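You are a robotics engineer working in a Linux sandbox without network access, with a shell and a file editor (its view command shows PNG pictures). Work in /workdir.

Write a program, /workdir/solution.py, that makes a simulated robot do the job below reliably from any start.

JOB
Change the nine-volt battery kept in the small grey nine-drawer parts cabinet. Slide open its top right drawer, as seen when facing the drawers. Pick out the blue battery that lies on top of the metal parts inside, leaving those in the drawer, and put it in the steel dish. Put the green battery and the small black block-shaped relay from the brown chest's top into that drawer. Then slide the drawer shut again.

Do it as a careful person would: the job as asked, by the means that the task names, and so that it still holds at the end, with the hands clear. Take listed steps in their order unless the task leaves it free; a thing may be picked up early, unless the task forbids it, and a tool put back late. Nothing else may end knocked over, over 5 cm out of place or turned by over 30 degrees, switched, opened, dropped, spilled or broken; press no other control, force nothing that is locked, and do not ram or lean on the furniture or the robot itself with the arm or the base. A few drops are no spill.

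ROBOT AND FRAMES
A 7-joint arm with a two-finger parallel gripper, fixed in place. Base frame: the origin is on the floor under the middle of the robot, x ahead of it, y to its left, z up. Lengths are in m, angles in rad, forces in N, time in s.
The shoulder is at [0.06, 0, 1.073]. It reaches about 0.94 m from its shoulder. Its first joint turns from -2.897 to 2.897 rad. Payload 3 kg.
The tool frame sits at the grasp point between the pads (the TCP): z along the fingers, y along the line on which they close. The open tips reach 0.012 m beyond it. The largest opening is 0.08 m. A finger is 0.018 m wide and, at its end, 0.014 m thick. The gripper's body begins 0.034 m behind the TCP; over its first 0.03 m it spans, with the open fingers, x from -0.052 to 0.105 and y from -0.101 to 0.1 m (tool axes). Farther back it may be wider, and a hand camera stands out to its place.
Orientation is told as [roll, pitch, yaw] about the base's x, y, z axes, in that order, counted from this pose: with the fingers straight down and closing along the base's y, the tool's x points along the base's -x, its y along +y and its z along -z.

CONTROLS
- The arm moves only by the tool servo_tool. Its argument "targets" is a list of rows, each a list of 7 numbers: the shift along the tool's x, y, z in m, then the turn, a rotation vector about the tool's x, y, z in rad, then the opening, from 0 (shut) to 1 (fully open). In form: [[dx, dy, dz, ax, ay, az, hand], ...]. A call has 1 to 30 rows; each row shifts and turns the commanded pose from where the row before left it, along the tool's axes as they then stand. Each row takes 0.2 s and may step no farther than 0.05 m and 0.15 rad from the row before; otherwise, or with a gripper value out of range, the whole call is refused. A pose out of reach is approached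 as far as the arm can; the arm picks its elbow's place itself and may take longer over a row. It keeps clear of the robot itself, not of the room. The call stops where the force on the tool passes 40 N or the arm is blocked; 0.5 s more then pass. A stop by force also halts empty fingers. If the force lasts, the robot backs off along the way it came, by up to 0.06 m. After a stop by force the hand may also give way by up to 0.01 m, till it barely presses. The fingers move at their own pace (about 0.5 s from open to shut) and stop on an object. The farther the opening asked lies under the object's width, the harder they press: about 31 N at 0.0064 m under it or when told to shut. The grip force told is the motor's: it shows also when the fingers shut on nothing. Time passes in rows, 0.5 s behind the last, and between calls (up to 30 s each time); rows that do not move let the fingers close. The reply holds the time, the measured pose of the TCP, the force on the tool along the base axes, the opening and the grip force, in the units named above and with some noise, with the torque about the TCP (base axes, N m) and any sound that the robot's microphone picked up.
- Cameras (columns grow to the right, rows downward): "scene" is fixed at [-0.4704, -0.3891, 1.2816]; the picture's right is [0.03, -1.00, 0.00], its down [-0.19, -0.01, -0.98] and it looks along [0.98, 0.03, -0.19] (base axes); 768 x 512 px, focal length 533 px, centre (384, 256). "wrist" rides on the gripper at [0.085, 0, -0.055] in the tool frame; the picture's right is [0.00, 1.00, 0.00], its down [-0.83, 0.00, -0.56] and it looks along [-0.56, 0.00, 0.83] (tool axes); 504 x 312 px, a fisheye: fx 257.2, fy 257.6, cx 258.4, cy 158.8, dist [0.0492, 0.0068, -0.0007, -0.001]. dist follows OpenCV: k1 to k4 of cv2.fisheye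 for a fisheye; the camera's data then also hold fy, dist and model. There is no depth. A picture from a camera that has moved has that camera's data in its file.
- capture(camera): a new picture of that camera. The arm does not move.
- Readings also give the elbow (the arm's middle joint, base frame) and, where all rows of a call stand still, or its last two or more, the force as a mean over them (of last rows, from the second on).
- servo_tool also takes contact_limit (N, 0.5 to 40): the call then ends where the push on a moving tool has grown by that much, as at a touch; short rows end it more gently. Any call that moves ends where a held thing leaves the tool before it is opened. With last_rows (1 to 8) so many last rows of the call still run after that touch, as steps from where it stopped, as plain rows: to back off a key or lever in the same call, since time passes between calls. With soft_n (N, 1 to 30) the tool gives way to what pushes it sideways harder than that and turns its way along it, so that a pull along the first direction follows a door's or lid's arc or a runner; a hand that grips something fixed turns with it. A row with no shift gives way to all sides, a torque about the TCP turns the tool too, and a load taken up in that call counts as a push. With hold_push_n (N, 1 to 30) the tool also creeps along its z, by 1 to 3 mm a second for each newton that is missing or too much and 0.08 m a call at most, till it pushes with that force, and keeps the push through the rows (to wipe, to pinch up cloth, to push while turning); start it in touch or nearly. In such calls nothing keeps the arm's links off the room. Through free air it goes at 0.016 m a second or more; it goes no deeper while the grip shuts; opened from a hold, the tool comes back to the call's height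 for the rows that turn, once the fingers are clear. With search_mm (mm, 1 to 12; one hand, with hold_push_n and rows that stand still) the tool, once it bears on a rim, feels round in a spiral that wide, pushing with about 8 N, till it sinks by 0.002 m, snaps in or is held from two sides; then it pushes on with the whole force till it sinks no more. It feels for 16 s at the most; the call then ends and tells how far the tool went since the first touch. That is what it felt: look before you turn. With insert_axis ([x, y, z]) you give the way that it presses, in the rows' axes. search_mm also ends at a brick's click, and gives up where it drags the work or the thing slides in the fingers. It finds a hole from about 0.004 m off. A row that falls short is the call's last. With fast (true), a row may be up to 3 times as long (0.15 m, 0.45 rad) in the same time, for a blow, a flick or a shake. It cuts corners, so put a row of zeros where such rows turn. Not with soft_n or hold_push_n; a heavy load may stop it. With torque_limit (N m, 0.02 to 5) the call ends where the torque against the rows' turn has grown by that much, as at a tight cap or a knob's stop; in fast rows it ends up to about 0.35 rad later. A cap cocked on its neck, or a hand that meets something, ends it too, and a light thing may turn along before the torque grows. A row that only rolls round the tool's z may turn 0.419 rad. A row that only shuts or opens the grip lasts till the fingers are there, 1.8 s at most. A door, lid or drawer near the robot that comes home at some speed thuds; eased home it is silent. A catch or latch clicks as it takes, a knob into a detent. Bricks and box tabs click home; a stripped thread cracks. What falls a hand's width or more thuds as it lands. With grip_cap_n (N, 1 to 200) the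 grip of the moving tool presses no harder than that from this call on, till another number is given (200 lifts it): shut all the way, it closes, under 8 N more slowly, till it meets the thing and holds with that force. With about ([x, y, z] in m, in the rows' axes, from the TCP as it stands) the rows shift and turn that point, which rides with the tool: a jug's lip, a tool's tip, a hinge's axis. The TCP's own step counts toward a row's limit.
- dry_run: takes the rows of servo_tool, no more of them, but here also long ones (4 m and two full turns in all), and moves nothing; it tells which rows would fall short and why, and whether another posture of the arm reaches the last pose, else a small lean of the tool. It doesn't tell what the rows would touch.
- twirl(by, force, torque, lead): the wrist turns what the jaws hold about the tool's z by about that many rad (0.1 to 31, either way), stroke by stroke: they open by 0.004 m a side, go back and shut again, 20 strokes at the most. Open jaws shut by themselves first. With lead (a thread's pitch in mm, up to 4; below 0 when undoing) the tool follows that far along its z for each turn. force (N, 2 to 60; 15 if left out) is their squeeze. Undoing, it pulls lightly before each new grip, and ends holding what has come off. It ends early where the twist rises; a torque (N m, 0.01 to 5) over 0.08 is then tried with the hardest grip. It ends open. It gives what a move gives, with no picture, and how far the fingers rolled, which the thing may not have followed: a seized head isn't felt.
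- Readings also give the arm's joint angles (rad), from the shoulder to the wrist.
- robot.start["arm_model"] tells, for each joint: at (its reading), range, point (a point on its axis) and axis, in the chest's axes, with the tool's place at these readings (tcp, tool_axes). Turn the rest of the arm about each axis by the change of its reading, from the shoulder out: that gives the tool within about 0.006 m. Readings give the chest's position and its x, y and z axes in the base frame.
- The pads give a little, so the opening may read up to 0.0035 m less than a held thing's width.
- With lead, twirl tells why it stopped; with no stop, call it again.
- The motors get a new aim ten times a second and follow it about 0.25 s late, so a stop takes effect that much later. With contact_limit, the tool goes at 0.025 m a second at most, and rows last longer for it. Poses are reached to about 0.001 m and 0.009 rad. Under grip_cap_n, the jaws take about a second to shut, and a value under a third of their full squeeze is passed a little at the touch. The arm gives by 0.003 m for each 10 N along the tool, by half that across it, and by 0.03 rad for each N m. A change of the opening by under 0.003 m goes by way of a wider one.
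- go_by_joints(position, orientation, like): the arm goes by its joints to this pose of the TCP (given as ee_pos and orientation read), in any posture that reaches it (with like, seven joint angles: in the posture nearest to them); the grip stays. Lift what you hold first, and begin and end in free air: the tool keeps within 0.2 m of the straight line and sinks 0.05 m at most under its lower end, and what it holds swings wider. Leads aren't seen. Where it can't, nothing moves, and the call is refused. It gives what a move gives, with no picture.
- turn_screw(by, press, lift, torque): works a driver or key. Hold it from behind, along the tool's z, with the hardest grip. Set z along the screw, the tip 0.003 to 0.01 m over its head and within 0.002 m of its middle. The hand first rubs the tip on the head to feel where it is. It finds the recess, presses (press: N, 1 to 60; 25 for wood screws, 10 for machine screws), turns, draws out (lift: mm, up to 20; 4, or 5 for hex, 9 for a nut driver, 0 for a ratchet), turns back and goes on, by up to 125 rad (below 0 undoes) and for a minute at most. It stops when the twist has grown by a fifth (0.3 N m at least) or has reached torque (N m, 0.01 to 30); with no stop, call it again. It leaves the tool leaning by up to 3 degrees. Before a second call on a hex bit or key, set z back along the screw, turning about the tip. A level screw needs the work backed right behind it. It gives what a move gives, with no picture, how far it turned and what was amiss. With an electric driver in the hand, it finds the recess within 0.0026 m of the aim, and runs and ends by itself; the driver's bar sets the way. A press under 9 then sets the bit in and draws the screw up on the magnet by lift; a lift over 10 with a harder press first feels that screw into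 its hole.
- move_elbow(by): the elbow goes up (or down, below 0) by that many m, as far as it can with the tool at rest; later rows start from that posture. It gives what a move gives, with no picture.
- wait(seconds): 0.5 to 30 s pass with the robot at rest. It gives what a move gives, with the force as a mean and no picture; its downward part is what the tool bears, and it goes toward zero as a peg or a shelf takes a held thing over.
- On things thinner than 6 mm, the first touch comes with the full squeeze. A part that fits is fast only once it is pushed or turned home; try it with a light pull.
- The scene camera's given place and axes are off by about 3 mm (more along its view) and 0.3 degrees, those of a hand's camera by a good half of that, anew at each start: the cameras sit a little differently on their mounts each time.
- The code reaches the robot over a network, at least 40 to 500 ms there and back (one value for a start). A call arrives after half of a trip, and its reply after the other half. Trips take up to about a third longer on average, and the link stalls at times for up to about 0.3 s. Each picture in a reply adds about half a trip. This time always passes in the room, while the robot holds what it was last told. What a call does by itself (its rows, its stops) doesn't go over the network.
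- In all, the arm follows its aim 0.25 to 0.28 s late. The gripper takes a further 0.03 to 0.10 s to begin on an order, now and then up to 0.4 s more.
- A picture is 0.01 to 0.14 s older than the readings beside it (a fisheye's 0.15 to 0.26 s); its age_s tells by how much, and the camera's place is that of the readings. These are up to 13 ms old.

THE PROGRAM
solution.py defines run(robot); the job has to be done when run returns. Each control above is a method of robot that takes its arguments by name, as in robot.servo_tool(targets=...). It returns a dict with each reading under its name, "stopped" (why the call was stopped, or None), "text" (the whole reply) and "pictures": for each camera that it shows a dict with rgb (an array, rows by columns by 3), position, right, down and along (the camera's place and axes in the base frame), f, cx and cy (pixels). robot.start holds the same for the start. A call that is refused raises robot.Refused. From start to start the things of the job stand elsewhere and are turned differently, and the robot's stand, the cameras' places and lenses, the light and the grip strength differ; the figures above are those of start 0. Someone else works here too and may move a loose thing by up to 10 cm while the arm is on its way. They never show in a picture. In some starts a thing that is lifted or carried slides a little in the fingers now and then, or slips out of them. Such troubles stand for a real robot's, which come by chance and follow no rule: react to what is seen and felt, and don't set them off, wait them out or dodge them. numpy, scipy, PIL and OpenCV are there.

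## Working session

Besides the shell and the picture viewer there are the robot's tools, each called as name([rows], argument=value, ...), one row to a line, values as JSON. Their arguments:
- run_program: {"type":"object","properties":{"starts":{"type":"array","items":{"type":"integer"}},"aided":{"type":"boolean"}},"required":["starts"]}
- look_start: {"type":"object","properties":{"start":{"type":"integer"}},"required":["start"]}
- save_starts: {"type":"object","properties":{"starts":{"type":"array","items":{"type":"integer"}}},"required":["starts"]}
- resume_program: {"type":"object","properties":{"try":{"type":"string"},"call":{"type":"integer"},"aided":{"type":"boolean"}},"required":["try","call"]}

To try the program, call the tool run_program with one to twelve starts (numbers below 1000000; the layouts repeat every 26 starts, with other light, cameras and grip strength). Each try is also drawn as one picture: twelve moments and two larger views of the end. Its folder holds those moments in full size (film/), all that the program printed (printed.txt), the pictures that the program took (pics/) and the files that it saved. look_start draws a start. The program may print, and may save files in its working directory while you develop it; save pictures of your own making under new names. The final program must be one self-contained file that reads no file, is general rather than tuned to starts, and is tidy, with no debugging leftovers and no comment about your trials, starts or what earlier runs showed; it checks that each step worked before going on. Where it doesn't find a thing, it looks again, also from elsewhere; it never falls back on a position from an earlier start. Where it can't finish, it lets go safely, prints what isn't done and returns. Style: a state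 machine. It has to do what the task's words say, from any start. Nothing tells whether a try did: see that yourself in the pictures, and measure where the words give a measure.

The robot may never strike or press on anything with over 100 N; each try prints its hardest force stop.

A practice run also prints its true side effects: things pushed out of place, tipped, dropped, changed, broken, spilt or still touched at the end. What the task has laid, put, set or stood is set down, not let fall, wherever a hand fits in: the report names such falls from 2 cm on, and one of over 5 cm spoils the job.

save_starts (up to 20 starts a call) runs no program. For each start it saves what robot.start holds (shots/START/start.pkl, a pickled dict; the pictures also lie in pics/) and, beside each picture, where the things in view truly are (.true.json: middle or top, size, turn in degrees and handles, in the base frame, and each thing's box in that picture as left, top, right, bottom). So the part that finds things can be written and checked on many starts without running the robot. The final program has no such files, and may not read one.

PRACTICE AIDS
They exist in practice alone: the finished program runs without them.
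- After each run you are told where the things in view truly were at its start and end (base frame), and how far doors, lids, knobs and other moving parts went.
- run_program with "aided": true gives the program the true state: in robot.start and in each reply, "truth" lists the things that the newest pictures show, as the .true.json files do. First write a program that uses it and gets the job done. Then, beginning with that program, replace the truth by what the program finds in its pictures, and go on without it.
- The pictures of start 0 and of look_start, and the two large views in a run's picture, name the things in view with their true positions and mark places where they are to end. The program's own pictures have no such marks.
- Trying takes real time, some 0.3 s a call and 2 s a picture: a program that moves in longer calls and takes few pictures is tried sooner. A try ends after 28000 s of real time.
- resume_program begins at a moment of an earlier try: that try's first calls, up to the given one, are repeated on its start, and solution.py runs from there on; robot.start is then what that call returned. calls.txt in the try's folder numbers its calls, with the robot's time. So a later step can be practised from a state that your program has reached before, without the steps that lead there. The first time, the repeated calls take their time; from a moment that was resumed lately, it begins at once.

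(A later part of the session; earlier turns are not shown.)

```bash
cd /workdir && cat src/60_job.py
```

```text
class Setback(Exception):
    """A step didn't work."""


class Slip(Exception):
    """The held thing has left the fingers."""


class Job:
    """The state machine: each state is a method that returns the next state."""

    SURVEY = [((0.215, y, 0.17), 0.13) for y in (-0.04, -0.22, -0.40)]
    LOOKOUTS = SURVEY + [((0.215, y, 0.14), 0.13) for y in (0.08, -0.58)] + [((0.10, y, 0.17), 0.0) for y in (-0.18, -0.32, -0.48)]
    OVER_DRAWER = ((0.085, 0.0, 0.335), 0.0)
    OVER_CHEST, BEFORE_DRAWERS = ((0.20, -0.12, 0.42), 0.3), ((0.12, -0.05, 0.27), 0.5)
    MOST_STEPS, MOST_SETBACKS = 200, 7

    def __init__(self, robot):
        self.robot, self.arm, self.world = robot, Arm(robot), World()
        self.eyes = Eyes(self.arm, self.world)
        self.name = None
        self.moving_aside = False
        self.put_aside, self.drags, self.setbacks = Counter(), Counter(), Counter()

    def run(self):
        state = self.find_cabinet
        for _ in range(self.MOST_STEPS):
            try:
                state = state()
            except Slip:
                print(f"The {self.name} slipped out of the fingers.")
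                state = self.find_slipped
            except (Setback, self.robot.Refused) as reason:
                print(f"Setback: {reason}.")
                state = self.recover
            if not state:
                break
        self.let_go()
        self.report()

    # States

    def find_cabinet(self):
        """Finds the cabinet from afar; if it doesn't show, the hand moves and looks round too."""
        arm = self.arm
        pictures = [self.robot.start["pictures"]["scene"]] if not self.setbacks else []
        for spin in (0.0, -1.0, 2.0, -1.0, 0.0):
            for picture in pictures:
                frame = recognise_cabinet(picture, cabinet_guesses(picture))
                if frame:
                    arm.frame = frame
                    return self.measure
            arm.follow([arm.pose + pose((0, 0, -0.05 * spin), spin=spin)])
            pictures = [self.eyes.picture(), arm.picture("scene")]
        raise Setback("the cabinet isn't to be seen")

    def measure(self):
        """Measures the cabinet's place with the hand's camera, from above and then from near."""
        arm, pictures = self.arm, []
        for lookout in (self.OVER_CHEST, self.BEFORE_DRAWERS):
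            self.travel(self.planner().lookout(*lookout), "look at the cabinet")
            pictures.append(self.eyes.picture())
            frame = recognise_cabinet(pictures[0], frames_round(arm.frame)) if len(pictures) == 1 else arm.frame
            frame = frame and measure_cabinet(pictures, frame)
            if not frame:
                raise Setback("the cabinet isn't where it seemed to be")
            arm.frame = frame
        return self.survey

    def survey(self):
        """Looks over the chest's top while the drawer hides nothing."""
        self.name = DRAWER
        for lookout in self.SURVEY:
            self.look_from(lookout)
        for name in (DISH, GREEN, RELAY):
            self.search(name)
        return self.choose_step

    def choose_step(self):
        world = self.world
        wanted = [name for name in world.undone() if self.setbacks[name] < self.MOST_SETBACKS]
        if not wanted:
            return self.finish if world.drawer < SHUT else self.shut_drawer
        self.name = wanted[0]
        if world.drawer > OPEN or self.name == BLUE and world.last_place(BLUE)[2] < DRAWER_BOTTOM:
            return self.pick
        for self.name in wanted:
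            if self.name in world.things and not world.in_drawer(self.name) and not self.put_aside[self.name]:
                if not Planner(self.arm, replace(world, drawer=DRAWER_TRAVEL + 0.006), self.name).grasp(self.name):
                    return self.pick
        return self.open_drawer

    def open_drawer(self):
        """Feels for the drawer's front, pinches the tab and pulls it to its stop."""
        arm, world, self.name = self.arm, self.world, DRAWER
        self.travel(self.planner().lookout((world.drawer + 0.09, 0, DRAWER_RIM), 0.3), "come before the drawer")
        arm.raise_elbow()
        plan = self.travel(self.planner().tab_pinch(), "reach the drawer's tab")
        front = shifted(plan.stations[1], (-Planner.TAB_CLEARANCE, 0, 0))
        touched = arm.feel(shifted(front, (-0.02, 0, 0)), 3, 0.026)
        error = arm.pose[0] - front[0]
        arm.shift((0.0015, 0, 0))
        arm.grip(0)
        if touched and 0.001 < arm.gap < 0.007:
            if world.drawer < SHUT:
                arm.frame = Frame(arm.frame.to_base((error, 0, 0)), arm.frame.yaw)
            else:
                world.slide_drawer(world.drawer + error)
            start = arm.pose[0]
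            arm.shift((DRAWER_TRAVEL - world.drawer - 0.002, 0, 0), 0.005, contact_limit=12 + 3 * self.setbacks[DRAWER])
            world.slide_drawer(world.drawer + arm.pose[0] - start)
        arm.grip(plan.gap)
        arm.shift((0.022, 0, 0))
        if world.drawer < OPEN:
            raise Setback("the drawer didn't come out")
        self.look_from(self.OVER_DRAWER)
        arm.raise_elbow()
        return self.choose_step

    def pick(self):
        """Closes in on the thing, looking again after each move, and takes it."""
        arm, world, name = self.arm, self.world, self.name
        if name == BLUE:
            self.search(DISH)
        pitch = self.planner(name).dish_pitch(name) if name == BLUE else 0.0
        plan = self.close_in(name, lambda: self.planner(name).grasp(name, pitch, rough=self.drags[name] > 1))
        if not plan:
            return self.drag
        hover, grasp = plan.stations[[0, -1]]
        arm.feel(grasp, 3, 0.006)
        if arm.is_at(grasp, 0.004):
            arm.grip(0)
            if np.abs(np.subtract(SIZE[name] if name in world.tumbled else plan.load.width, arm.gap)).min() < 0.004:
                arm.load = replace(plan.load, size=np.array([plan.load.size[0], arm.gap, plan.load.size[2]]))
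            else:
                arm.grip(plan.gap)
        world.lose(name, grasp[:3])
        self.move([hover], 0.015)
        if not arm.load:
            world.tumbled.add(name)
            raise Setback(f"the fingers didn't get hold of the {name}")
        self.moving_aside = not (arm.load.firm or self.put_aside[name] > 1) or name != BLUE and world.drawer < OPEN
        return self.place

    def place(self):
        """Carries the thing to its place, lowers it till it bears, and lets go."""
        arm, world, name, load = self.arm, self.world, self.name, self.arm.load
        target, planning, floor, beyond = ((None, Planner.aside, 0.0, 0.008) if self.moving_aside else
                                           (DISH, Planner.into_dish, DISH_WALL, 0.001) if name == BLUE else
                                           (None, Planner.into_drawer, METAL_TOP, 0.008))
        plan = self.close_in(target, lambda: planning(self.planner(), load))
        if not plan:
            raise Setback(f"the arm has no way to put the {name} down")
        hover, low = plan.stations[[0, -1]]
        arm.feel(shifted(low, -beyond * UP), 2.5, beyond + SLIDE + 0.003)
        self.check_load()
        if arm.pose[2] > low[2] + SLIDE + 0.003:
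            self.move([hover], 0.01)
            raise Setback(f"something is in the way of the {name}")
        world.things[name] = load.resting(arm.pose, floor)
        arm.grip(plan.gap)
        arm.load = None
        self.put_aside[name] += self.moving_aside
        self.move([hover], 0.01)
        return self.check

    def check(self):
        """Looks whether the thing lies where it was put."""
        self.eyes.look()
        if self.world.last_place(self.name)[2] > DRAWER_BOTTOM or self.name not in self.eyes.seen:
            self.look_from(self.lookouts_for(self.name)[0])
        self.search(self.name)
        hindered = self.name == BLUE and self.moving_aside and self.setbacks[BLUE]
        return self.make_room if hindered else self.choose_step

    def drag(self):
        """Slides a thing that the fingers can't get round to a freer spot, under the fingertips."""
        arm, name = self.arm, self.name
        self.drags[name] += 1
        plan = self.close_in(name, lambda: self.planner(name).drag(name))
        if not plan:
            return self.pick if self.drags[name] < 3 else self.make_room
        hover, top, _, end = plan.stations
        if arm.feel(shifted(top, -0.004 * UP), 2, 0.016):
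            start = arm.pose
            arm.shift((end - top)[:3], 0.004, hold_push_n=3)
            self.world.lose(name, self.world.things[name].centre + (arm.pose - start)[:3])
        arm.shift((hover - top)[:3])
        return self.check

    def make_room(self):
        """Pushes the drawer in for a while if it keeps the hand from a thing on the chest."""
        if self.world.drawer < SHUT or self.world.in_drawer(self.name) or not self.setbacks[self.name]:
            raise Setback(f"the hand has no room for the {self.name}")
        self.push_drawer()
        return self.pick

    def find_slipped(self):
        """Lets the arm come to rest and looks where the thing has landed."""
        self.arm.shift((0, 0, 0))
        self.eyes.look()
        self.search(self.name)
        return self.choose_step

    def recover(self):
        """Brings the arm to an easy posture at a new place, and looks from there."""
        arm = self.arm
        self.setbacks[self.name] += 1
        count = self.setbacks[self.name]
        if count > self.MOST_SETBACKS + 2 * bool(arm.load):
            return None
        if self.name is None:
            return self.find_cabinet
        lookouts = self.lookouts_for(None if arm.load else self.name)
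        self.look_from(lookouts[(count - 1) % 3])
        arm.raise_elbow()
        self.moving_aside = self.moving_aside or count % 3 == 0 or count >= self.MOST_SETBACKS
        return self.place if arm.load else self.choose_step

    def shut_drawer(self):
        """If the drawer sticks, it is opened again to see whether something stands up in it."""
        self.name = DRAWER
        self.push_drawer()
        if self.world.drawer < SHUT:
            return self.finish
        if self.setbacks[DRAWER] and GREEN not in self.world.tumbled:
            self.world.tumbled.add(GREEN)
            return self.open_drawer
        raise Setback("the drawer doesn't go home")

    def finish(self):
        """Moves clear and has a last look at the dish."""
        undone = self.world.undone()
        self.look_from(self.lookouts_for(DISH)[0])
        return None if self.world.undone() == undone else self.choose_step

    # Steps that the states share

    def planner(self, but=None):
        return Planner(self.arm, self.world, but)

    def check_load(self):
        arm = self.arm
        if arm.load and arm.gap < 0.008:
            self.world.drop(arm.load.name, arm.pose[:3])
            arm.load = None
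            raise Slip

    def move(self, poses, step):
        self.arm.follow(poses, step)
        self.check_load()
        if not self.arm.is_at(poses[-1], 0.012):
            raise Setback("the arm was stopped on its way")

    def travel(self, plan, purpose):
        if not plan:
            raise Setback(f"the arm has no way to {purpose}")
        if not self.arm.load:
            self.arm.opening = plan.gap
        self.move(plan.way, 0.025 if self.arm.load else 0.035)
        return plan

    def close_in(self, target, planning):
        """Plans, goes and looks till a look no longer changes the plan much; None if there is no plan."""
        for looks in range(6):
            if target:
                self.search(target)
            plan = planning()
            if not plan:
                return None
            settled = looks and self.arm.is_at(plan.stations[0], 0.015 if looks < 4 else 0.1)
            self.travel(plan, "go on")
            if settled:
                return plan
            self.eyes.look()
        raise Setback("the looks don't agree with each other")

    def look_from(self, lookout):
        plan = self.planner().lookout(*lookout)
        if plan:
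            self.travel(plan, "look round")
        self.eyes.look()

    def lookouts_for(self, name):
        """All lookouts, those nearest to where the thing was last (or to the hand) first."""
        place = self.world.last_place(name, self.arm.pose[:3])
        lookouts = self.LOOKOUTS + [self.OVER_DRAWER] * bool(self.world.drawer > OPEN)
        return sorted(lookouts, key=lambda lookout: np.linalg.norm((lookout[0] - place - 0.1 * UP) * [0.5, 1, 1]))

    def search(self, name):
        """Looks from one place after another till the thing's place is known."""
        lookouts = self.lookouts_for(name)
        while not self.world.knows(name):
            if not lookouts:
                raise Setback(f"the {name} isn't to be seen")
            self.look_from(lookouts.pop(0))

    def push_drawer(self):
        arm = self.arm
        home = self.travel(self.planner().drawer_push(), "reach the drawer's front").stations[-1]
        arm.feel(shifted(home, (-0.008, 0, 0)), 8 + 2 * self.setbacks[DRAWER], 0.02)
        self.world.slide_drawer(max(0.0, arm.pose[0] - home[0]))
        arm.shift((0.03, 0, 0.005))

    def let_go(self):
        """Lowers a thing that is still held till it bears, and leaves it there."""
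        arm = self.arm
        if arm.load:
            start = arm.pose
            arm.feel(shifted(start, -start[2] * UP), 2.5, 0.03)
            arm.grip(arm.gap + RELEASE)
            arm.follow([start], 0.015)

    def report(self):
        left = [f"the {name} isn't in the {DISH if name == BLUE else DRAWER}" for name in self.world.undone()]
        if self.world.drawer >= SHUT:
            left.append("the drawer isn't shut")
        print("Not done: " + "; ".join(left) + "." if left else "Done.")


def run(robot):
    Job(robot).run()
```

```bash
cd /workdir && sed -n 70,105p runs/011_start47/log.txt | cut -c1-420
```

```text
  51 t105.0 6r [ 0.0905 -0.0024  0.3294] [ 0.01  0.35 -0.02] F [-0.1, 0.3, -0.5] gap 0.0254 q [-0.2  0.2  0.   1.8  0.1  0.8 -0.2] 
== place blue battery  drawer 0.1232
  52 t111.8 24r [ 0.0653 -0.2364  0.0827] [0.   0.35 0.  ] F [-0.4, 0.0, -0.9] gap 0.0254 q [ 0.1  0.6  0.1  1.9 -0.3  0.3  0.4] 
  53 capture wrist #13
     seen relay[0.142 0.023 0.008]166/h16 circu[ 0.149 -0.363  0.002]74/h5 green[ 0.201 -0.161  0.008]0/h17 DISH [ 0.045 -0.237] clutter [] dr 0.1232
  54 t114.8 2r [ 0.0649 -0.2364  0.0835] [ 0.    0.35 -0.01] F [0.0, -0.2, 0.8] gap 0.0254 q [ 0.1  0.6  0.1  1.9 -0.3  0.4  0.4] 
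  55 t118.9 16r contact=2.5 [ 0.0486 -0.2365  0.0405] [ 0.    0.35 -0.  ] F [0.6, 0.7, 0.1] gap 0.0254 q [ 0.1  0.7  0.   1.8 -0.3  0.3  0.4] 
  56 t122.9 16r contact=2.5 [ 0.0456 -0.2361  0.0268] [-0.    0.34  0.01] F [-0.1, 0.2, -0.4] gap 0.0254 q [ 0.1  0.7  0.   1.8 -0.3  0.3  0.4] 
  57 t124.2 1r [ 0.0456 -0.2361  0.0267] [-0.    0.34  0.01] F [-0.1, -0.5, 0.8] gap 0.0301 q [ 0.1  0.7  0.   1.8 -0.3  0.3  0.4] mean force: [0.21, 0.11, 0.32]
  58 t126.7 8r [ 0.066  -0.237   0.0832] [-0.    0.35  0.  ] F [-0.2, 0.9, 0.0] gap 0.0301 q [ 0.1  0.6  0.1  1.9 -0.3  0.3  0.4] 
== check blue battery  drawer 0.1232
  59 capture wrist #14
     seen relay[0.142 0.023 0.008]166/h16 circu[ 0.149 -0.363  0.002]74/h5 green[ 0.201 -0.161  0.008]0/h17 BLUE [ 0.046 -0.236  0.012]0/h17 DISH [ 0.045 -0.236] clutter [] dr 0.1232
== pick green battery  drawer 0.1232
  60 t129.6 6r [ 0.2007 -0.1601  0.0721] [-0.  0.  0.] F [0.4, -0.4, 0.8] gap 0.0462 q [-0.1  0.3  0.2  2.2 -0.1  0.6  0.1] 
  61 capture wrist #15
     seen RELAY[0.141 0.023 0.008]168/h16 circu[ 0.149 -0.363  0.002]74/h5 GREEN[ 0.2   -0.16   0.008]0/h17 blue [ 0.046 -0.236  0.012]0/h17 dish [ 0.045 -0.236] clutter [] dr 0.1232
  62 t131.6 2r [ 0.1996 -0.1611  0.0726] [ 0.   -0.   -0.01] F [0.3, 0.1, -0.3] gap 0.0462 q [-0.1  0.3  0.2  2.2 -0.1  0.6  0.2] 
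  63 t136.3 19r contact=3 [ 0.1997 -0.1611  0.019 ] [ 0. -0.  0.] F [0.4, -0.1, 0.3] gap 0.0462 q [-0.   0.4  0.1  2.2 -0.1  0.5  0.2] 
  64 t138.9 8r contact=3 [ 0.1995 -0.1602  0.0121] [ 0. -0.  0.] F [-0.8, 0.3, 0.1] gap 0.0462 q [-0.   0.5  0.1  2.2 -0.1  0.5  0.2] stops so far: 1, the hardest at 40 N | stopped in row 8: the force on the tool passed its limit at 40 N (the r
  65 t140.7 1r [ 0.1996 -0.1602  0.012 ] [ 0. -0.  0.] F [-0.1, -0.4, 0.2] gap 0.0254 q [-0.   0.5  0.1  2.2 -0.1  0.5  0.2] mean force: [0.04, 0.17, -0.06] | stops so far: 1, the hardest at 40 N
  66 t142.8 6r [ 0.1997 -0.1597  0.0729] [ 0. -0.  0.] F [0.4, -0.5, 0.1] gap 0.0254 q [-0.1  0.3  0.2  2.2 -0.1  0.6  0.1] stops so far: 1, the hardest at 40 N
== place green battery  drawer 0.1232
  67 t148.7 24r [ 0.038  -0.0096  0.3291] [ 0.   -0.   -0.01] F [-0.1, -0.5, 0.1] gap 0.0254 q [-0.2  0.6  0.1  1.1 -0.   1.5 -0.1] stops so far: 1, the hardest at 40 N
  68 capture wrist #16
     seen relay[0.141 0.023 0.008]168/h16 circu[ 0.149 -0.363  0.002]74/h5 blue [ 0.046 -0.236  0.012]0/h17 DISH [ 0.046 -0.239] clutter [] dr 0.1232
  69 t150.8 2r [ 0.0365 -0.0083  0.3313] [-0. -0.  0.] F [-0.6, 0.7, -0.6] gap 0.0254 q [-0.2  0.6  0.1  1.1 -0.   1.5 -0.1] stops so far: 1, the hardest at 40 N
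  70 t155.1 17r contact=2.5 [ 0.0367 -0.0072  0.2862] [-0. -0.  0.] F [-0.4, 0.7, -0.2] gap 0.0254 q [-0.2  0.6  0.1  1.2 -0.   1.4 -0.1] stops so far: 1, the hardest at 40 N
  71 t159.6 25r contact=2.5 [ 0.0365 -0.0078  0.2706] [ 0. -0. -0.] F [0.3, -0.4, 0.7] gap 0.0254 q [-0.2  0.6  0.1  1.3 -0.   1.3 -0.1] stops so far: 1, the hardest at 40 N | stopped in row 18: the force on the tool changed by as much as was aske
  72 t160.9 1r [ 0.0372 -0.0068  0.2706] [ 0.   -0.   -0.01] F [-0.1, 0.2, -0.7] gap 0.0304 q [-0.2  0.6  0.1  1.3 -0.   1.3 -0.1] mean force: [-0.09, -0.26, -0.32] | stops so far: 1, the hardest at 40 N
  73 t163.4 8r [ 0.0358 -0.0082  0.3303] [ 0. -0.  0.] F [0.1, 0.3, 0.3] gap 0.0304 q [-0.2  0.6  0.1  1.1 -0.   1.5 -0.1] stops so far: 1, the hardest at 40 N
== check green battery  drawer 0.1232
  74 capture wrist #17
     seen relay[0.141 0.023 0.008]168/h16 circu[ 0.149 -0.363  0.002]74/h5 blue [ 0.046 -0.236  0.012]0/h17 GREEN[ 0.037 -0.005  0.266]176/h17 dish [ 0.046 -0.239] clutter [] dr 0.1232
  75 t165.7 3r [ 0.0851 -0.0006  0.3358] [-0.    0.   -0.01] F [0.8, 0.7, 0.0] gap 0.0799 q [-0.2  0.4  0.1  1.4 -0.   1.4 -0.1] stops so far: 1, the hardest at 40 N
  76 capture wrist #18
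```

```bash
cd /workdir && cat src/10_geometry.py src/20_world.py
```

```text
"""Changes the nine-volt battery kept in the top right drawer of a parts cabinet.

Places are told in the cabinet's frame: its origin lies on the chest's top under the
middle of that drawer's shut front, x points out of the cabinet, y to the right of
someone who faces the drawers, z up.  A pose of the hand is (x, y, z, lean about x,
lean about y, spin); with no lean and no spin the fingers point down, close along y,
and the hand's camera is on the side away from the cabinet.
"""
import itertools
from collections import Counter
from dataclasses import dataclass, field, replace
from functools import partial

import cv2
import numpy as np
from scipy import ndimage
from scipy.optimize import least_squares
from scipy.spatial.transform import Rotation

UP = np.array([0.0, 0.0, 1.0])

# The furniture.
DRAWER = "drawer"
CHEST_HEIGHT = 0.80
CHEST_TOP = ((-0.16, 0.278), (-0.78, 0.085))
CABINET = ((-0.16, 0.0), (-0.3297, 0.0703), (0.0, 0.30))
COLUMN_PITCH, ROW_PITCH = 0.1297, 0.0973
DRAWER_HALF_WIDTH, DRAWER_WALL = 0.061, 0.0035
DRAWER_BOTTOM, DRAWER_RIM, DRAWER_TRAVEL = 0.203, 0.290, 0.125
SHUT, OPEN = 0.004, DRAWER_TRAVEL - 0.015
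TAB_HEIGHT, TAB_DEPTH, TAB_HALF_WIDTH = 0.251, 0.015, 0.04
METAL_TOP = 0.258
HEADROOM = 0.034

# The loose things.
BLUE, GREEN, RELAY, DISH, BOARD = "blue battery", "green battery", "relay", "dish", "circuit board"
SIZE = {BLUE: (0.046, 0.026, 0.017), BOARD: (0.1, 0.05, 0.005), GREEN: (0.046, 0.026, 0.017), RELAY: (0.028, 0.014, 0.016)}
DISH_RADIUS, DISH_FOOT_RADIUS, DISH_HEIGHT, DISH_WALL = 0.045, 0.038, 0.04, 0.004

# The gripper.
FULL_GAP, TIP, FINGER_HALF_WIDTH = 0.08, 0.012, 0.009
RELEASE, SLIDE = 0.005, 0.012


def turn(vectors):
    """Rotation matrices of rotation vectors."""
    return Rotation.from_rotvec(vectors).as_matrix()


def turn_vector(matrices):
    return Rotation.from_matrix(matrices).as_rotvec()


def pose(position, lean=(0.0, 0.0), spin=0.0):
    return np.array([*position, *lean, spin], float)


def shifted(poses, by):
    moved = np.array(poses, float)
    moved[..., :3] += by
    return moved


def tool_axes(poses):
    """The tool's axes, as columns, for one pose or a list of poses."""
    lean = poses[..., 3:] * [1, 1, 0]
    return turn(lean) @ turn(poses[..., 5:] * UP) * [1, -1, -1]


def pose_of(position, axes):
    back = -axes[:, 2]
    normal = np.cross(UP, back)
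    lean = normal / np.sinc(np.arctan2(np.linalg.norm(normal), back[2]) / np.pi)
    x = turn(-lean) @ axes[:, 0]
    return pose(position, lean[:2], np.arctan2(x[1], x[0]))


def subdivide(poses, step, swing):
    """The poses with more between them, no farther apart than step and swing."""
    path = [poses[0]]
    for a, b in zip(poses, poses[1:]):
        angle = np.linalg.norm(b[3:5] - a[3:5]) + abs(b[5] - a[5])
        count = int(np.ceil(max(np.linalg.norm(b[:3] - a[:3]) / step, angle / swing)))
        path.extend(np.linspace(a, b, count + 1)[1:])


def grid(*axes):
    """All combinations of the values, one to a row."""
    return np.stack(np.meshgrid(*axes, indexing="ij"), -1).reshape(-1, len(axes)).astype(float)


def climb(score, start, steps, halvings):
    """Pattern search for the best of a score that takes one candidate to a row."""
    best, steps = np.array(start, float), np.array(steps, float)
    moves = grid(*[(0, -1, 1)] * len(best))
    for _ in range(12 * halvings):
        scores = score(best + moves * steps)
        choice = int(np.argmax(scores))
        best += moves[choice] * steps
        if choice == 0:
            halvings -= 1
            steps /= 2
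            if halvings == 0:
                break
    return best, float(scores[choice])


@dataclass
class Frame:
    """An upright frame, told in the robot's base frame."""
    origin: np.ndarray
    yaw: float

    @property
    def axes(self):
        return turn(self.yaw * UP)

    def from_base(self, points):
        return (np.asarray(points) - self.origin) @ self.axes

    def to_base(self, points):
        return np.asarray(points) @ self.axes.T + self.origin


@dataclass
class Block:
    """An upright box; for a thing, sureness tells how well it was seen."""
    centre: np.ndarray
    size: np.ndarray
    yaw: float = 0.0
    sureness: float = 0.7

    @classmethod
    def spanning(cls, *ranges):
        low, high = np.array(ranges, float).T
        return cls((low + high) / 2, high - low)

    @classmethod
    def standing(cls, foot, size, yaw=0.0):
        return cls(foot + size[2] / 2 * UP, np.array(size), yaw)

    @property
    def foot(self):
        return self.centre[2] - self.size[2] / 2

    @property
    def axes(self):
        return turn(self.yaw * UP)

    def points(self):
        return self.centre + (grid(*[(-0.5, 0, 0.5)] * 3) * self.size) @ self.axes.T

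    def distance(self, points):
        offset = points - self.centre
        beyond = np.abs(offset @ self.axes if self.yaw else offset) - self.size / 2
        x, y, z = np.moveaxis(beyond, -1, 0)
        outside = np.maximum(beyond, 0)
        return (np.sqrt(np.einsum("...i,...i", outside, outside))
                + np.minimum(np.maximum(np.maximum(x, y), z), 0))

    def hides(self, eye, points, margin=0.0):
        """Whether the lines of sight from the eye to the points pass through the box."""
        start, run = (eye - self.centre) @ self.axes, (points - eye) @ self.axes + 1e-12
        half = self.size / 2 + margin
        a, b = (-half - start) / run, (half - start) / run
        enter, leave = np.minimum(a, b).max(-1), np.maximum(a, b).min(-1)
        return (enter < leave) & (enter < 1) & (leave > 0)


class Kinematics:
    """The arm's model in the base frame; it works on many postures at once."""

    def __init__(self, start):
        model, chest = start["arm_model"], np.array(start["chest position"])
        chest_axes = np.array(start["chest axes"])
        self.rest = np.array(model["at"])
        self.low, self.high = np.array(model["range"]).T
        self.points = np.array(model["point"]) @ chest_axes + chest
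        self.axes = np.array(model["axis"]) @ chest_axes
        self.axes /= np.linalg.norm(self.axes, axis=1, keepdims=True)
        self.skews = [np.cross(np.eye(3), axis) for axis in self.axes]
        self.tcp = np.array(model["tcp"]) @ chest_axes + chest
        self.tool = turn(turn_vector((np.array(model["tool_axes"]) @ chest_axes).T))

    def forward(self, joints):
        """The TCP, the tool's axes, and a point and the axis of each joint."""
        rotation, shift = np.tile(np.eye(3), (len(joints), 1, 1)), np.zeros((len(joints), 3))
        points, axes = [], []
        for point, axis, skew, angle in zip(self.points, self.axes, self.skews, (joints - self.rest).T):
            points.append(rotation @ point + shift)
            axes.append(rotation @ axis)
            angle = angle[:, None, None]
            rotation = rotation @ (np.eye(3) + np.sin(angle) * skew + (1 - np.cos(angle)) * (skew @ skew))
            shift = points[-1] - rotation @ point
        return rotation @ self.tcp + shift, rotation @ self.tool, np.stack(points, 1), np.stack(axes, 1)

    def solve(self, positions, rotations, seeds, rounds=25):
        """The postures that the least joint motion leads to, and whether they reach."""
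        joints = np.array(np.broadcast_to(seeds, (len(positions), 7)))
        for _ in range(rounds):
            tcp, tool, points, axes = self.forward(joints)
            error = np.c_[positions - tcp, 0.3 * turn_vector(rotations @ tool.transpose(0, 2, 1))]
            if np.abs(error).max() < 3e-4:
                break
            effect = np.concatenate([np.cross(axes, tcp[:, None] - points), 0.3 * axes], 2)
            normal = effect.transpose(0, 2, 1) @ effect + 1e-4 * np.eye(6)
            step = (effect @ np.linalg.solve(normal, error[..., None]))[..., 0]
            step /= np.maximum(1, np.abs(step).max(1, keepdims=True) / 0.25)
            joints = np.clip(joints + step, self.low, self.high)
        return joints, np.linalg.norm(error, axis=1) < 2e-3

    def slack(self, joints):
        """How far the postures are from the nearest end of a joint."""
        return np.minimum(joints - self.low, self.high - joints).min(-1)


@dataclass
class Dish:
    """The steel dish; its centre is the middle of its foot."""
    centre: np.ndarray

    def distance(self, points):
        """The distance from the dish's wall."""
        offset = points - self.centre
        height = np.clip(offset[..., 2], 0, DISH_HEIGHT - DISH_WALL / 2)
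        wall = np.interp(height, (0, DISH_HEIGHT), (DISH_FOOT_RADIUS, DISH_RADIUS)) - DISH_WALL / 2
        return np.hypot(np.hypot(offset[..., 0], offset[..., 1]) - wall, offset[..., 2] - height) - DISH_WALL / 2

    def points(self):
        """Pairs of points all round: one at the foot, one on the rim."""
        side = np.array([(DISH_FOOT_RADIUS, 0, 0), (DISH_RADIUS, 0, DISH_HEIGHT)])
        return self.centre + side @ turn(np.radians(np.arange(0, 360, 15))[:, None] * UP)

    def holds(self, points):
        offset = points - self.centre
        return (np.hypot(offset[..., 0], offset[..., 1]) < DISH_FOOT_RADIUS) & (offset[..., 2] < DISH_HEIGHT)


@dataclass
class World:
    """What is known of the room."""
    drawer: float = 0.0
    dish: Dish = None
    things: dict = field(default_factory=dict)
    clutter: list = field(default_factory=list)
    lost_at: dict = field(default_factory=lambda: {BLUE: METAL_TOP * UP})
    tumbled: set = field(default_factory=set)

    def knows(self, name):
        return self.dish if name == DISH else self.things.get(name)

    def last_place(self, name, default=None):
        known = self.knows(name)
        return known.centre if known else self.lost_at.get(name, default)

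    def lose(self, name, point):
        self.things.pop(name, None)
        self.lost_at[name] = point

    def drop(self, name, point):
        """Notes that the thing fell from this point; it may now lie on any of its faces."""
        self.lose(name, np.r_[point[:2], METAL_TOP if self.over_metal(point) else 0])
        self.tumbled.add(name)

    def over_metal(self, points):
        return (self.metal().distance(points * [1, 1, 0] + (METAL_TOP - 0.01) * UP) < 0) & (points[..., 2] > DRAWER_BOTTOM)

    def drawer_block(self):
        return Block.spanning((self.drawer - 0.15, self.drawer), (-DRAWER_HALF_WIDTH, DRAWER_HALF_WIDTH),
                              (DRAWER_BOTTOM, DRAWER_RIM))

    def tab(self):
        return Block(np.array([self.drawer + TAB_DEPTH / 2, 0, TAB_HEIGHT]), np.array([TAB_DEPTH, 2 * TAB_HALF_WIDTH, 0.004]))

    def metal(self):
        """The metal parts in the drawer, on whose flat top things are laid."""
        return Block.spanning((self.drawer - 0.1345, self.drawer - 0.0145), (-0.05, 0.05), (DRAWER_BOTTOM, METAL_TOP))

    def in_drawer(self, name):
        return name in self.things and self.drawer_block().distance(self.things[name].centre) < 0

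    def slide_drawer(self, out):
        """Notes how far the drawer is out; the things in it have gone along."""
        for name in filter(self.in_drawer, self.things):
            self.things[name].centre[0] += out - self.drawer
        self.drawer = out

    def in_dish(self, name):
        return name in self.things and self.dish is not None and self.dish.holds(self.things[name].centre)

    def undone(self):
        """The things that don't yet lie where they belong, in the job's order."""
        def stowed(name):
            return self.in_drawer(name) and self.things[name].size[2] < HEADROOM

        return [name for name in (BLUE, GREEN, RELAY) if not (self.in_dish if name == BLUE else stowed)(name)]

    def obstacles(self, but=None):
        """All that the hand must keep off, apart from the surfaces that bear things."""
        found = [Block.spanning(*CABINET), Block.spanning((-1, CABINET[0][0]), (-2, 2), (-1, 2))]
        for row in range(3):
            height = TAB_HEIGHT - row * ROW_PITCH + np.array([-0.002, 0.002])
            last = TAB_HALF_WIDTH - (COLUMN_PITCH if row == 0 else 0)
            found.append(Block.spanning((0, TAB_DEPTH), (-2 * COLUMN_PITCH - TAB_HALF_WIDTH, last), height))
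        front, side, walls = self.drawer, DRAWER_HALF_WIDTH, (DRAWER_BOTTOM, DRAWER_RIM)
        found += [self.tab(), Block.spanning((front - DRAWER_WALL, front), (-side, side), walls),
                  Block.spanning((-0.01, front), (-side, DRAWER_WALL - side), walls),
                  Block.spanning((-0.01, front), (side - DRAWER_WALL, side), walls),
                  Block.spanning((-0.01, front), (-side, side), (DRAWER_BOTTOM, METAL_TOP - 0.02))]
        found += [thing for name, thing in self.things.items() if name != but] + self.clutter
        return found + ([self.dish] if self.dish else [])

    def drop_risk(self, points):
        """How bad it would be if a thing slipped out of the fingers at these points."""
        (_, front), (_, right) = CHEST_TOP
        x, y, z = points.T
        under = points * [1, 1, 0]
        risk = 1 + 8 * np.exp(-np.minimum(front - x, right - y) / 0.05) + 2 * np.exp(-np.maximum(x, 0) / 0.05)
        for other in filter(None, [*self.clutter, self.things.get(BOARD), self.dish]):
            risk += 2 * np.exp(-(np.linalg.norm(under - other.centre, axis=1) / 0.08) ** 2)
        return np.where(self.over_metal(points), z - METAL_TOP, z * risk).clip(0)


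@dataclass
class Load:
    """A held thing's box in the tool's axes, and whether the hold is good for a long carry."""
    name: str
    centre: np.ndarray
    size: np.ndarray
    pitch: float
    firm: bool = True

    @property
    def width(self):
        return self.size[1]

    def points(self, inset=0.0):
        spread = grid((-0.5, -0.25, 0, 0.25, 0.5), (-0.5, 0, 0.5), (-0.5, 0, 0.5)) * (self.size - 2 * inset)
        return self.centre + spread @ turn([0, self.pitch, 0]).T

    def resting(self, hand, floor):
        """The thing as it lies on a floor when it is let go at this pose of the hand."""
        axes = tool_axes(hand)
        level = abs((axes @ turn([0, self.pitch, 0]))[2, 2]) > 0.7
        x, y, _ = hand[:3] + axes @ self.centre
        return Block.standing([x, y, floor], self.size if level else self.size[::-1], np.arctan2(axes[0, 1], -axes[1, 1]))


def finger_balls(gap):
    """Balls (x, y, z in the tool's axes, radius) that cover the fingers."""
    profile = [(0.004, 0.008), (0.010, 0.008), (0.004, 0.002), (0.010, 0.002), (0.004, -0.005), (0.010, -0.004),
               (0.0115, -0.010), (0.0165, -0.016), (0.022, -0.022), (0.023, -0.029)]
    return np.array([(x, side * (gap / 2 + y), z, 0.004)
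                     for x in (-0.0055, 0.0055) for side in (-1, 1) for y, z in profile])


def body_balls():
    """Balls that cover the gripper's body, its camera and the arm's last links."""
    balls = [(x, y, -0.046, 0.012) for x in (-0.007, 0.007) for y in np.linspace(-0.091, 0.091, 16)]
    balls += [(0, y, -0.068, 0.026) for y in np.linspace(-0.079, 0.079, 9)]
    balls += [(0, y, -0.092, 0.031) for y in np.linspace(-0.074, 0.074, 8)]
    balls += [(0, 0.088, -0.11, 0.019), (0, 0.065, -0.12, 0.018)]
    balls += [(x, y, -0.128, 0.023) for x in (-0.018, 0.018) for y in (-0.068, -0.045)]
    balls += [(-0.04, y, z, 0.015) for y in (-0.01, 0.01) for z in (-0.058, -0.077)]
    balls += [(0.092, 0, -0.066, 0.021), (0.07, 0, -0.082, 0.01), (0.05, 0, -0.09, 0.01)]
    balls += [(0, 0, z, 0.046) for z in np.linspace(-0.125, -0.255, 7)]
    return np.array(balls)


BODY_BALLS = body_balls()
```

```bash
cd /workdir && cat src/40_arm.py src/50_planner.py
```

```text
class Arm:
    """The robot's controls and readings, told in the frame that it is given."""

    def __init__(self, robot):
        self.robot, self.reading = robot, robot.start
        self.kinematics = Kinematics(robot.start)
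        self.frame = Frame(CHEST_HEIGHT * UP, np.pi)
        self.opening = FULL_GAP
        self.load = None

    @property
    def pose(self):
        axes = Rotation.from_euler("xyz", self.reading["orientation"]).as_matrix() * [-1, 1, -1]
        return pose_of(self.frame.from_base(self.reading["ee_pos"]), self.frame.axes.T @ axes)

    @property
    def joints(self):
        return np.array(self.reading["joint angles"])

    @property
    def gap(self):
        return self.reading["finger_gap"]

    def is_at(self, goal, tolerance):
        """Whether the hand is at the pose; a radian counts as much as five centimetres."""
        return np.abs((goal - self.pose) * [1, 1, 1, 0.05, 0.05, 0.05]).max() < tolerance

    def follow(self, poses, step=0.035, **limits):
        """Goes through the poses, pausing at each; False if the move was stopped."""
        rows, here = [], self.pose
        for there in poses:
            path = subdivide([here, there], step, 0.13)
            axes = tool_axes(path)
            for a, b, shift in zip(axes, axes[1:], np.diff(path[:, :3], axis=0)):
                rows.append([*(shift @ a), *turn_vector(a.T @ b)])
            rows.append(np.zeros(6))
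            here = there
        return self._send(rows, **limits)

    def shift(self, by, step=0.02, **limits):
        return self.follow([shifted(self.pose, by)], step, **limits)

    def feel(self, goal, force, creep):
        """Goes slowly to the pose, and creeps over the last stretch; True if something was touched."""
        back = self.pose[:3] - goal[:3]
        near = shifted(goal, back * creep / max(np.linalg.norm(back), creep))
        return not (self.follow([near], 0.003, contact_limit=force) and self.follow([goal], 0.001, contact_limit=force))

    def grip(self, gap):
        self.opening = min(gap, FULL_GAP)
        self._send([np.zeros(6)])

    def raise_elbow(self):
        self.reading = self.robot.move_elbow(by=0.3)

    def picture(self, camera):
        return self.robot.capture(camera=camera)["pictures"][camera]

    def _send(self, rows, **limits):
        rows = [[*map(float, row), float(self.opening / FULL_GAP)] for row in rows]
        for first in range(0, len(rows), 30):
            self.reading = self.robot.servo_tool(targets=rows[first:first + 30], **limits)
            if self.reading["stopped"]:
                return False
        return True


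@dataclass
class Plan:
    """A way to the first of some stations, between which the hand then goes straight."""
    way: list
    stations: np.ndarray
    gap: float
    choice: int
    load: Load = None


def hand_poses(positions, spin, pitch, roll=0.0):
    """Poses that lean toward the hand camera's side by pitch, and toward a finger's by roll."""
    sin, cos = np.sin(spin), np.cos(spin)
    lean = np.c_[roll * cos - pitch * sin, roll * sin + pitch * cos]
    return np.c_[np.broadcast_to(positions, (len(spin), 3)), lean, spin]


def with_hover(poses, height=0.06):
    """For each pose, stations that lead down to it along the fingers."""
    back = -tool_axes(poses)[:, :, 2]
    return np.stack([shifted(poses, back * height * share) for share in (1, 0.6, 0.3, 0)], 1)


class Planner:
    """Chooses poses and ways that the arm can take without touching anything."""

    LEAST_ROOM, AMPLE_ROOM = 0.005, 0.014
    FINGER_ALLOWANCE, TAB_CLEARANCE = 0.003, 0.004
    PITCHES = np.radians([0, 10, 20, 28, 36, 45, -10, -20, -30, -45])
    SKEWS = np.radians([0, -10, 10, -22, 22, -34, 34, -45, 45])
    LARGEST_SPIN = 2.9

    def __init__(self, arm, world, but=None):
        self.arm, self.world = arm, world
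        self.obstacles = world.obstacles(but)
        shoulder = arm.frame.from_base(arm.kinematics.points[0])
        self.solid = self.obstacles + [Block.spanning(*CHEST_TOP, (-CHEST_HEIGHT, 0)), world.metal(),
                                       Block(shoulder - 0.3 * UP, np.array([0.15, 0.15, 0.74]))]

    def room(self, poses, gap, load=None):
        """The hand's clearance at each pose."""
        axes = tool_axes(poses).transpose(0, 2, 1)

        def clearance(balls, obstacles, sunk=0.0):
            centres = poses[:, None, :3] + balls[:, :3] @ axes - sunk * UP
            return np.min([(each.distance(centres) - balls[:, 3]).min(1) for each in obstacles], 0)

        fine = [clearance(finger_balls(gap), self.obstacles)]
        if load:
            fine += [clearance(np.insert(load.points(0.004), 3, 0.005, 1), self.obstacles, sunk) for sunk in (0, SLIDE)]
        return np.minimum(np.min(fine, 0) + self.FINGER_ALLOWANCE, clearance(BODY_BALLS, self.solid))

    def forearm_room(self, joints):
        """The clearance of the wrist and the forearm in each posture."""
        _, _, points, axes = self.arm.kinematics.forward(joints)
        wrist, forearm, side = points[:, 5], axes[:, 4], axes[:, 5]
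        links = self.arm.frame.from_base(np.stack(
            [wrist + side * out - forearm * back for out, back in
             ((0, 0), (0.04, 0), (0.078, 0), (0.07, 0.07), (0.05, 0.14), (0, 0.22), (0, 0.32))], 1))
        return np.min([each.distance(links).min(1) for each in self.solid], 0) - 0.056

    def ease(self, paths, run_up=0):
        """For paths of equal length: the least slack of the joints, or -1 where the arm can't go.

        The first poses, as many as run_up, only lead the joints there and may pass through things.
        """
        kinematics, frame = self.arm.kinematics, self.arm.frame
        joints, ease = self.arm.joints, np.full(len(paths), np.inf)
        needed = min(self.LEAST_ROOM, self.forearm_room(joints[None])[0] - 0.003)
        for number, poses in enumerate(paths.transpose(1, 0, 2)):
            joints, reached = kinematics.solve(frame.to_base(poses[:, :3]), frame.axes @ tool_axes(poses), joints)
            if number >= run_up:
                ease = np.minimum(ease, np.where(reached & (self.forearm_room(joints) > needed), kinematics.slack(joints), -1))
        return ease

    def way(self, stations, gap, load=None):
        """The cheapest free way to the first station from which the arm can do the others."""
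        start, goal = self.arm.pose, stations[0]
        ends = self.room(np.array([start, goal]), gap, load)
        least_ease = min(0.08, 0.5 * self.arm.kinematics.slack(self.arm.joints))

        def cost(way):
            path = subdivide([start, *way], 0.04, 0.6)
            risk = self.world.drop_risk(path[1:, :3]) if load else 0
            return (np.sum(np.linalg.norm(np.diff(path, axis=0) * [1, 1, 1, 0.2, 0.2, 0.2], axis=1) * (1 + 5 * risk))
                    + 0.04 * len(way))

        tracked = 0
        for way in sorted(self._ways(start, goal), key=cost):
            path = subdivide([start, *way], 0.012, 0.08)
            apart = [np.linalg.norm(path[:, :3] - end[:3], axis=1) for end in (start, goal)]
            needed = np.minimum(ends[0] + 0.05 * apart[0], ends[1] + 0.05 * apart[1]).clip(max=self.AMPLE_ROOM) - 0.003
            if all((self.room(path[::every], gap, load) >= needed[::every]).all() for every in (6, 1)):
                if self.ease(subdivide([start, *way, *stations[1:]], 0.04, 0.15)[None])[0] > least_ease:
                    return way
                tracked += 1
                if tracked == 6:
                    break
        return None

    @staticmethod
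    def _ways(start, goal):
        """Ways that go straight, over the top, or up or down at some free place."""
        yield [goal]
        top = max(start[2], goal[2])
        for height in (top, top + 0.04, max(top + 0.08, CABINET[2][1] + 0.06)):
            yield [shifted(start, (height - start[2]) * UP), shifted(goal, (height - goal[2]) * UP), goal]
        upright = np.zeros(6)
        columns = [start[:2], goal[:2], (0.23, start[1]), (0.23, goal[1]),
                   *grid((0.11, 0.15, 0.21, 0.27), (0, -0.12, -0.19, -0.26, -0.34))]
        for column, (a, b) in itertools.product(columns, [(start, goal), (start, start), (goal, goal), (upright, upright)]):
            for rise in (0, 0.04):
                heights = np.maximum((start[2], goal[2]), min(start[2], goal[2]) + rise)
                yield [np.r_[column, heights[0], a[3:]], np.r_[column, heights[1], b[3:]], goal]

    def ranked(self, stations, costs, gaps, load=None):
        """The numbers of the options that leave the hand room, the best ones first."""
        gaps = np.broadcast_to(gaps, costs.shape)
        order = np.argsort(costs, kind="stable")
        totals = np.full(len(costs), np.inf)
        for first in range(0, len(order), 100):
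            batch = order[first:first + 100]
            for gap in np.unique(gaps[batch]):
                free = batch[gaps[batch] == gap]
                room = np.full(len(free), self.AMPLE_ROOM)
                for number in reversed(range(stations.shape[1])):
                    if len(free):
                        room = np.minimum(room, self.room(stations[free, number], gap, load))
                        free, room = free[room >= self.LEAST_ROOM], room[room >= self.LEAST_ROOM]
                totals[free] = costs[free] + 2 * ((self.AMPLE_ROOM - room) / (self.AMPLE_ROOM - self.LEAST_ROOM)) ** 2
            bound = costs[order[first + 100]] if first + 100 < len(order) else np.inf
            while totals.min() < bound:
                best = int(np.argmin(totals))
                totals[best] = np.inf
                yield best

    def choose(self, stations, costs, gaps, load=None, pushing=False):
        """The plan for the best option that the arm can get to, or None."""
        ranked = self.ranked(stations[:, :1] if pushing else stations, costs, gaps, load)
        for _ in range(20):
            batch = np.array(list(itertools.islice(ranked, 24)))
            if not len(batch):
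                break
            run_up = np.linspace(self.arm.pose, stations[batch, 0], 7, axis=1)[:, 1:-1]
            ease = self.ease(np.concatenate([run_up, stations[batch]], 1), run_up.shape[1])
            for choice in np.r_[batch[ease > 0.25], batch[(ease > 0.08) & (ease <= 0.25)]][:4]:
                gap = float(np.broadcast_to(gaps, costs.shape)[choice])
                way = self.way(stations[choice], gap, load)
                if way:
                    return Plan(way, stations[choice], gap, choice)
        return None

    def lookout(self, position, pitch=0.0):
        """A plan that brings the hand's camera to about this place."""
        options = grid((0, -0.04, 0.03, -0.08), (0, -0.05, 0.05, 0.12), (0, 0.05, 0.12, 0.2))
        poses = hand_poses(position + options, np.zeros(len(options)), pitch)
        load = self.arm.load
        return self.choose(poses[:, None], 20 * np.linalg.norm(options, axis=1), load.width if load else FULL_GAP, load)

    def tab_pinch(self):
        """Level poses, from one side or the other, that pinch the tab and pull it out."""
        swing, hand = grid(np.radians(np.arange(-50, 71, 5)), (-1, 1)).T
        reach = TIP * np.cos(swing) + FINGER_HALF_WIDTH * np.abs(np.sin(swing))
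        poses = hand_poses(np.c_[reach + self.TAB_CLEARANCE, 0.024 * swing, np.full(len(swing), TAB_HEIGHT)], swing, np.pi / 2)
        poses[:, 5] += hand * np.pi / 2
        outs = (self.world.drawer + 0.025, *np.linspace(self.world.drawer, DRAWER_TRAVEL + 0.018, 5))
        stations = np.stack([shifted(poses, (out, 0, 0)) for out in outs], 1)
        shoulder = self.arm.frame.from_base(self.arm.kinematics.points[0])
        across = np.abs(swing - np.arctan2(shoulder[1], shoulder[0]))
        return self.choose(stations, np.abs(swing) + 3 * (0.9 - across).clip(0) + 0.3 * np.abs(poses[:, 5]), 0.022)

    def drawer_push(self):
        """Slanted poses that push the drawer's front home, above the tab, with shut fingers."""
        pitch, spin = grid(np.radians(np.arange(15, 60, 5)), (0, -0.2, 0.2)).T
        reach = TIP * np.sin(pitch) + FINGER_HALF_WIDTH * np.cos(pitch)
        poses = hand_poses(np.c_[reach, np.zeros(len(spin)), np.full(len(spin), TAB_HEIGHT + 0.026)], spin, pitch)
        stations = np.stack([shifted(poses, (out, 0, 0)) for out in np.linspace(self.world.drawer + 0.02, 0, 4)], 1)
        return self.choose(stations, np.abs(pitch - 0.6) + 10 * np.abs(spin), 0.0, pushing=True)

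    def grasp(self, name, wanted_pitch=0.0, rough=False):
        """A plan to take the thing with a firm hold: deep, square and at about the wanted pitch; or else a rough one."""
        thing = self.world.things[name]
        quarter, skew, pitch, roll, along, rise = grid(
            range(4), self.SKEWS, self.PITCHES, (0, -0.14, 0.14), (0, -1, 1), (0, 0.004)).T
        spin = (thing.yaw + quarter * np.pi / 2 + skew + np.pi) % (2 * np.pi) - np.pi
        sizes = np.where(quarter[:, None] % 2, thing.size[[1, 0, 2]], thing.size)
        length, width, height = sizes.T
        along *= 0.2 * length
        span = width / np.cos(skew) + 2 * FINGER_HALF_WIDTH * np.abs(np.tan(skew))
        dip = TIP * np.cos(pitch) + FINGER_HALF_WIDTH * np.abs(np.sin(pitch)) + (span / 2 + 0.02) * np.abs(roll)
        lift = np.maximum(dip + 0.0007, height - 0.012) + rise - height / 2
        poses = hand_poses(thing.centre + np.c_[along * np.cos(spin - skew), along * np.sin(spin - skew), lift],
                           spin, pitch, roll)
        off_pitch = np.abs(np.abs(pitch) - np.pi / 4 if thing.size[2] > HEADROOM else pitch - wanted_pitch)
        firm = (off_pitch < 0.4) & (np.abs(skew) < 0.2) & (roll == 0) & (rise == 0)
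        costs = (3 * off_pitch + 6 * np.abs(skew) + 10 * np.abs(roll) + 80 * np.abs(along) + 300 * rise
                 + 0.6 * (width > length) + 2 * (np.abs(spin) - 1.7).clip(0) + 3 * ~firm)
        usable = np.flatnonzero((np.abs(spin) < self.LARGEST_SPIN) & (span < FULL_GAP - 0.01) & (firm | rough))
        index, (spare, extra) = np.tile(usable, 3), np.repeat([(0.02, 0.013, 0.008), (0, 0.3, 1)], len(usable), 1)
        plan = self.choose(with_hover(poses[index]), costs[index] + extra, np.minimum(span[index] + spare, FULL_GAP).round(3))
        if plan:
            best = index[plan.choice]
            centre = (thing.centre - poses[best, :3]) @ tool_axes(poses[best]) * [1, 0, 1]
            plan.load = Load(name, centre, sizes[best], pitch[best], firm[best])
        return plan

    def _settings(self, load, spots, spot_costs, slants):
        """Stations and costs of the ways to put the load's lowest point down at the spots."""
        quarters = [q for q in (0, -1, 1) if load.size[0 if q else 2] < HEADROOM]
        spot, spin, quarter, slant, roll = grid(
            range(len(spots)), np.radians(np.arange(-120, 121, 15)), quarters, slants, (0, -0.14, 0.14)).T
        pitch = load.pitch + quarter * np.pi / 2 + slant
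        usable = np.abs(pitch) < 1.1
        spot, spin, pitch, slant, roll = spot[usable].astype(int), spin[usable], pitch[usable], slant[usable], roll[usable]
        poses = hand_poses(spots[spot], spin, pitch, roll)
        axes = tool_axes(poses)
        poses[:, :2] -= (axes @ load.centre)[:, :2]
        poses[:, 2] -= (axes[:, 2] @ load.points().T).min(1)
        costs = spot_costs[spot] + 0.4 * np.abs(spin) + 4 * np.abs(slant) + 6 * np.abs(roll) + np.abs(pitch)
        return with_hover(poses), costs

    def _dish_settings(self, load, slants):
        offsets = grid((0, -0.007, 0.007), (0, -0.007, 0.007), (0, 0.004, 0.008, 0.012))
        spots = self.world.dish.centre + offsets + DISH_WALL * UP
        return self._settings(load, spots, 80 * np.linalg.norm(offsets[:, :2], axis=1) + 200 * offsets[:, 2], slants)

    def dish_pitch(self, name):
        """The pitch at which to take the thing so that it can be laid flat into the dish."""
        for pitch in self.PITCHES:
            load = Load(name, 0.006 * UP, np.array(SIZE[name]), pitch)
            if next(self.ranked(*self._dish_settings(load, (0,)), load.width + RELEASE, load), None) is not None:
                return pitch
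        return 0.0

    def into_dish(self, load):
        return self.choose(*self._dish_settings(load, (0, -0.17, 0.17, -0.35, 0.35, 0.5)), load.width + RELEASE, load)

    def into_drawer(self, load):
        """The battery goes toward the back of the metal's top, the relay toward its front."""
        spots = grid(self.world.drawer - np.arange(0.038, 0.095, 0.008), np.arange(-0.024, 0.025, 0.008), (METAL_TOP,))
        liked = (self.world.drawer - 0.038, 0.008) if load.name == RELAY else (self.world.drawer - 0.086, -0.008)
        costs = 30 * np.linalg.norm(spots[:, :2] - liked, axis=1)
        return self.choose(*self._settings(load, spots, costs, (0, -0.25, 0.25)), load.width + RELEASE, load)

    def crowding(self, spots):
        """How cramped a thing would lie at these spots of the chest's top, or how near its edge."""
        (_, front), (_, right) = CHEST_TOP
        overhead = replace(self.world, drawer=DRAWER_TRAVEL).drawer_block()
        lacks = [0.075 - overhead.distance(spots + METAL_TOP * UP), 0.13 - Block.spanning(*CABINET).distance(spots),
                 4 * (spots[:, 0] - front + 0.055), 4 * (spots[:, 1] - right + 0.055),
                 0.07 - np.min([each.distance(spots) for each in self.obstacles], 0)]
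        return np.clip(lacks, 0, None).sum(0)

    def drag(self, name):
        """A plan to set the shut fingertips on the thing and slide it to where it is easier to take."""
        thing = self.world.things[name]
        reach, heading = grid((0.02, 0.035, 0.06, 0.09, 0.13), np.radians(np.arange(0, 360, 20))).T
        shifts = reach[:, None] * turn(heading[:, None] * UP)[:, :, 0]
        spots = thing.centre * [1, 1, 0] + np.r_[shifts, [[0, 0, 0]]]
        lacks = (np.linalg.norm(spots[:, :2] - (self.world.drawer - 0.065, 0), axis=1) if self.world.in_drawer(name)
                 else self.crowding(spots))
        swept = thing.points() + np.linspace(0, 1, 12)[:, None, None, None] * shifts[:, None]
        room = np.min([each.distance(swept) for each in self.obstacles], (0, 3))
        free = np.flatnonzero((room.min(0) > min(room[0, 0], 0.005) - 0.001) & (lacks[:-1] < lacks[-1]))
        shift, spin, pitch = grid(free, np.linspace(-1, 1, 15) * self.LARGEST_SPIN, self.PITCHES).T
        if not len(shift):
            return None
        shift, dip = shift.astype(int), TIP * np.cos(pitch) + FINGER_HALF_WIDTH * np.abs(np.sin(pitch))
        tops = hand_poses(thing.centre + (thing.size[2] / 2 + dip[:, None]) * UP, spin, pitch)
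        stations = np.stack([with_hover(tops)[:, 0], tops, shifted(tops, shifts[shift] / 2), shifted(tops, shifts[shift])], 1)
        return self.choose(stations, 60 * lacks[shift] + 5 * reach[shift] + 0.3 * np.abs(spin) + 3 * np.abs(pitch), 0.0)

    def aside(self, load):
        """To a free part of the chest's top that the open drawer doesn't cover."""
        spots = grid(np.arange(0.14, 0.23, 0.02), np.arange(-0.44, 0.01, 0.04), (0,))
        costs = 5 * np.linalg.norm(spots - self.arm.pose[:3], axis=1) + 150 * self.crowding(spots)
        return self.choose(*self._settings(load, spots, costs, (0, -0.3, 0.3, -0.6, 0.6)), load.width + 0.015, load)
```

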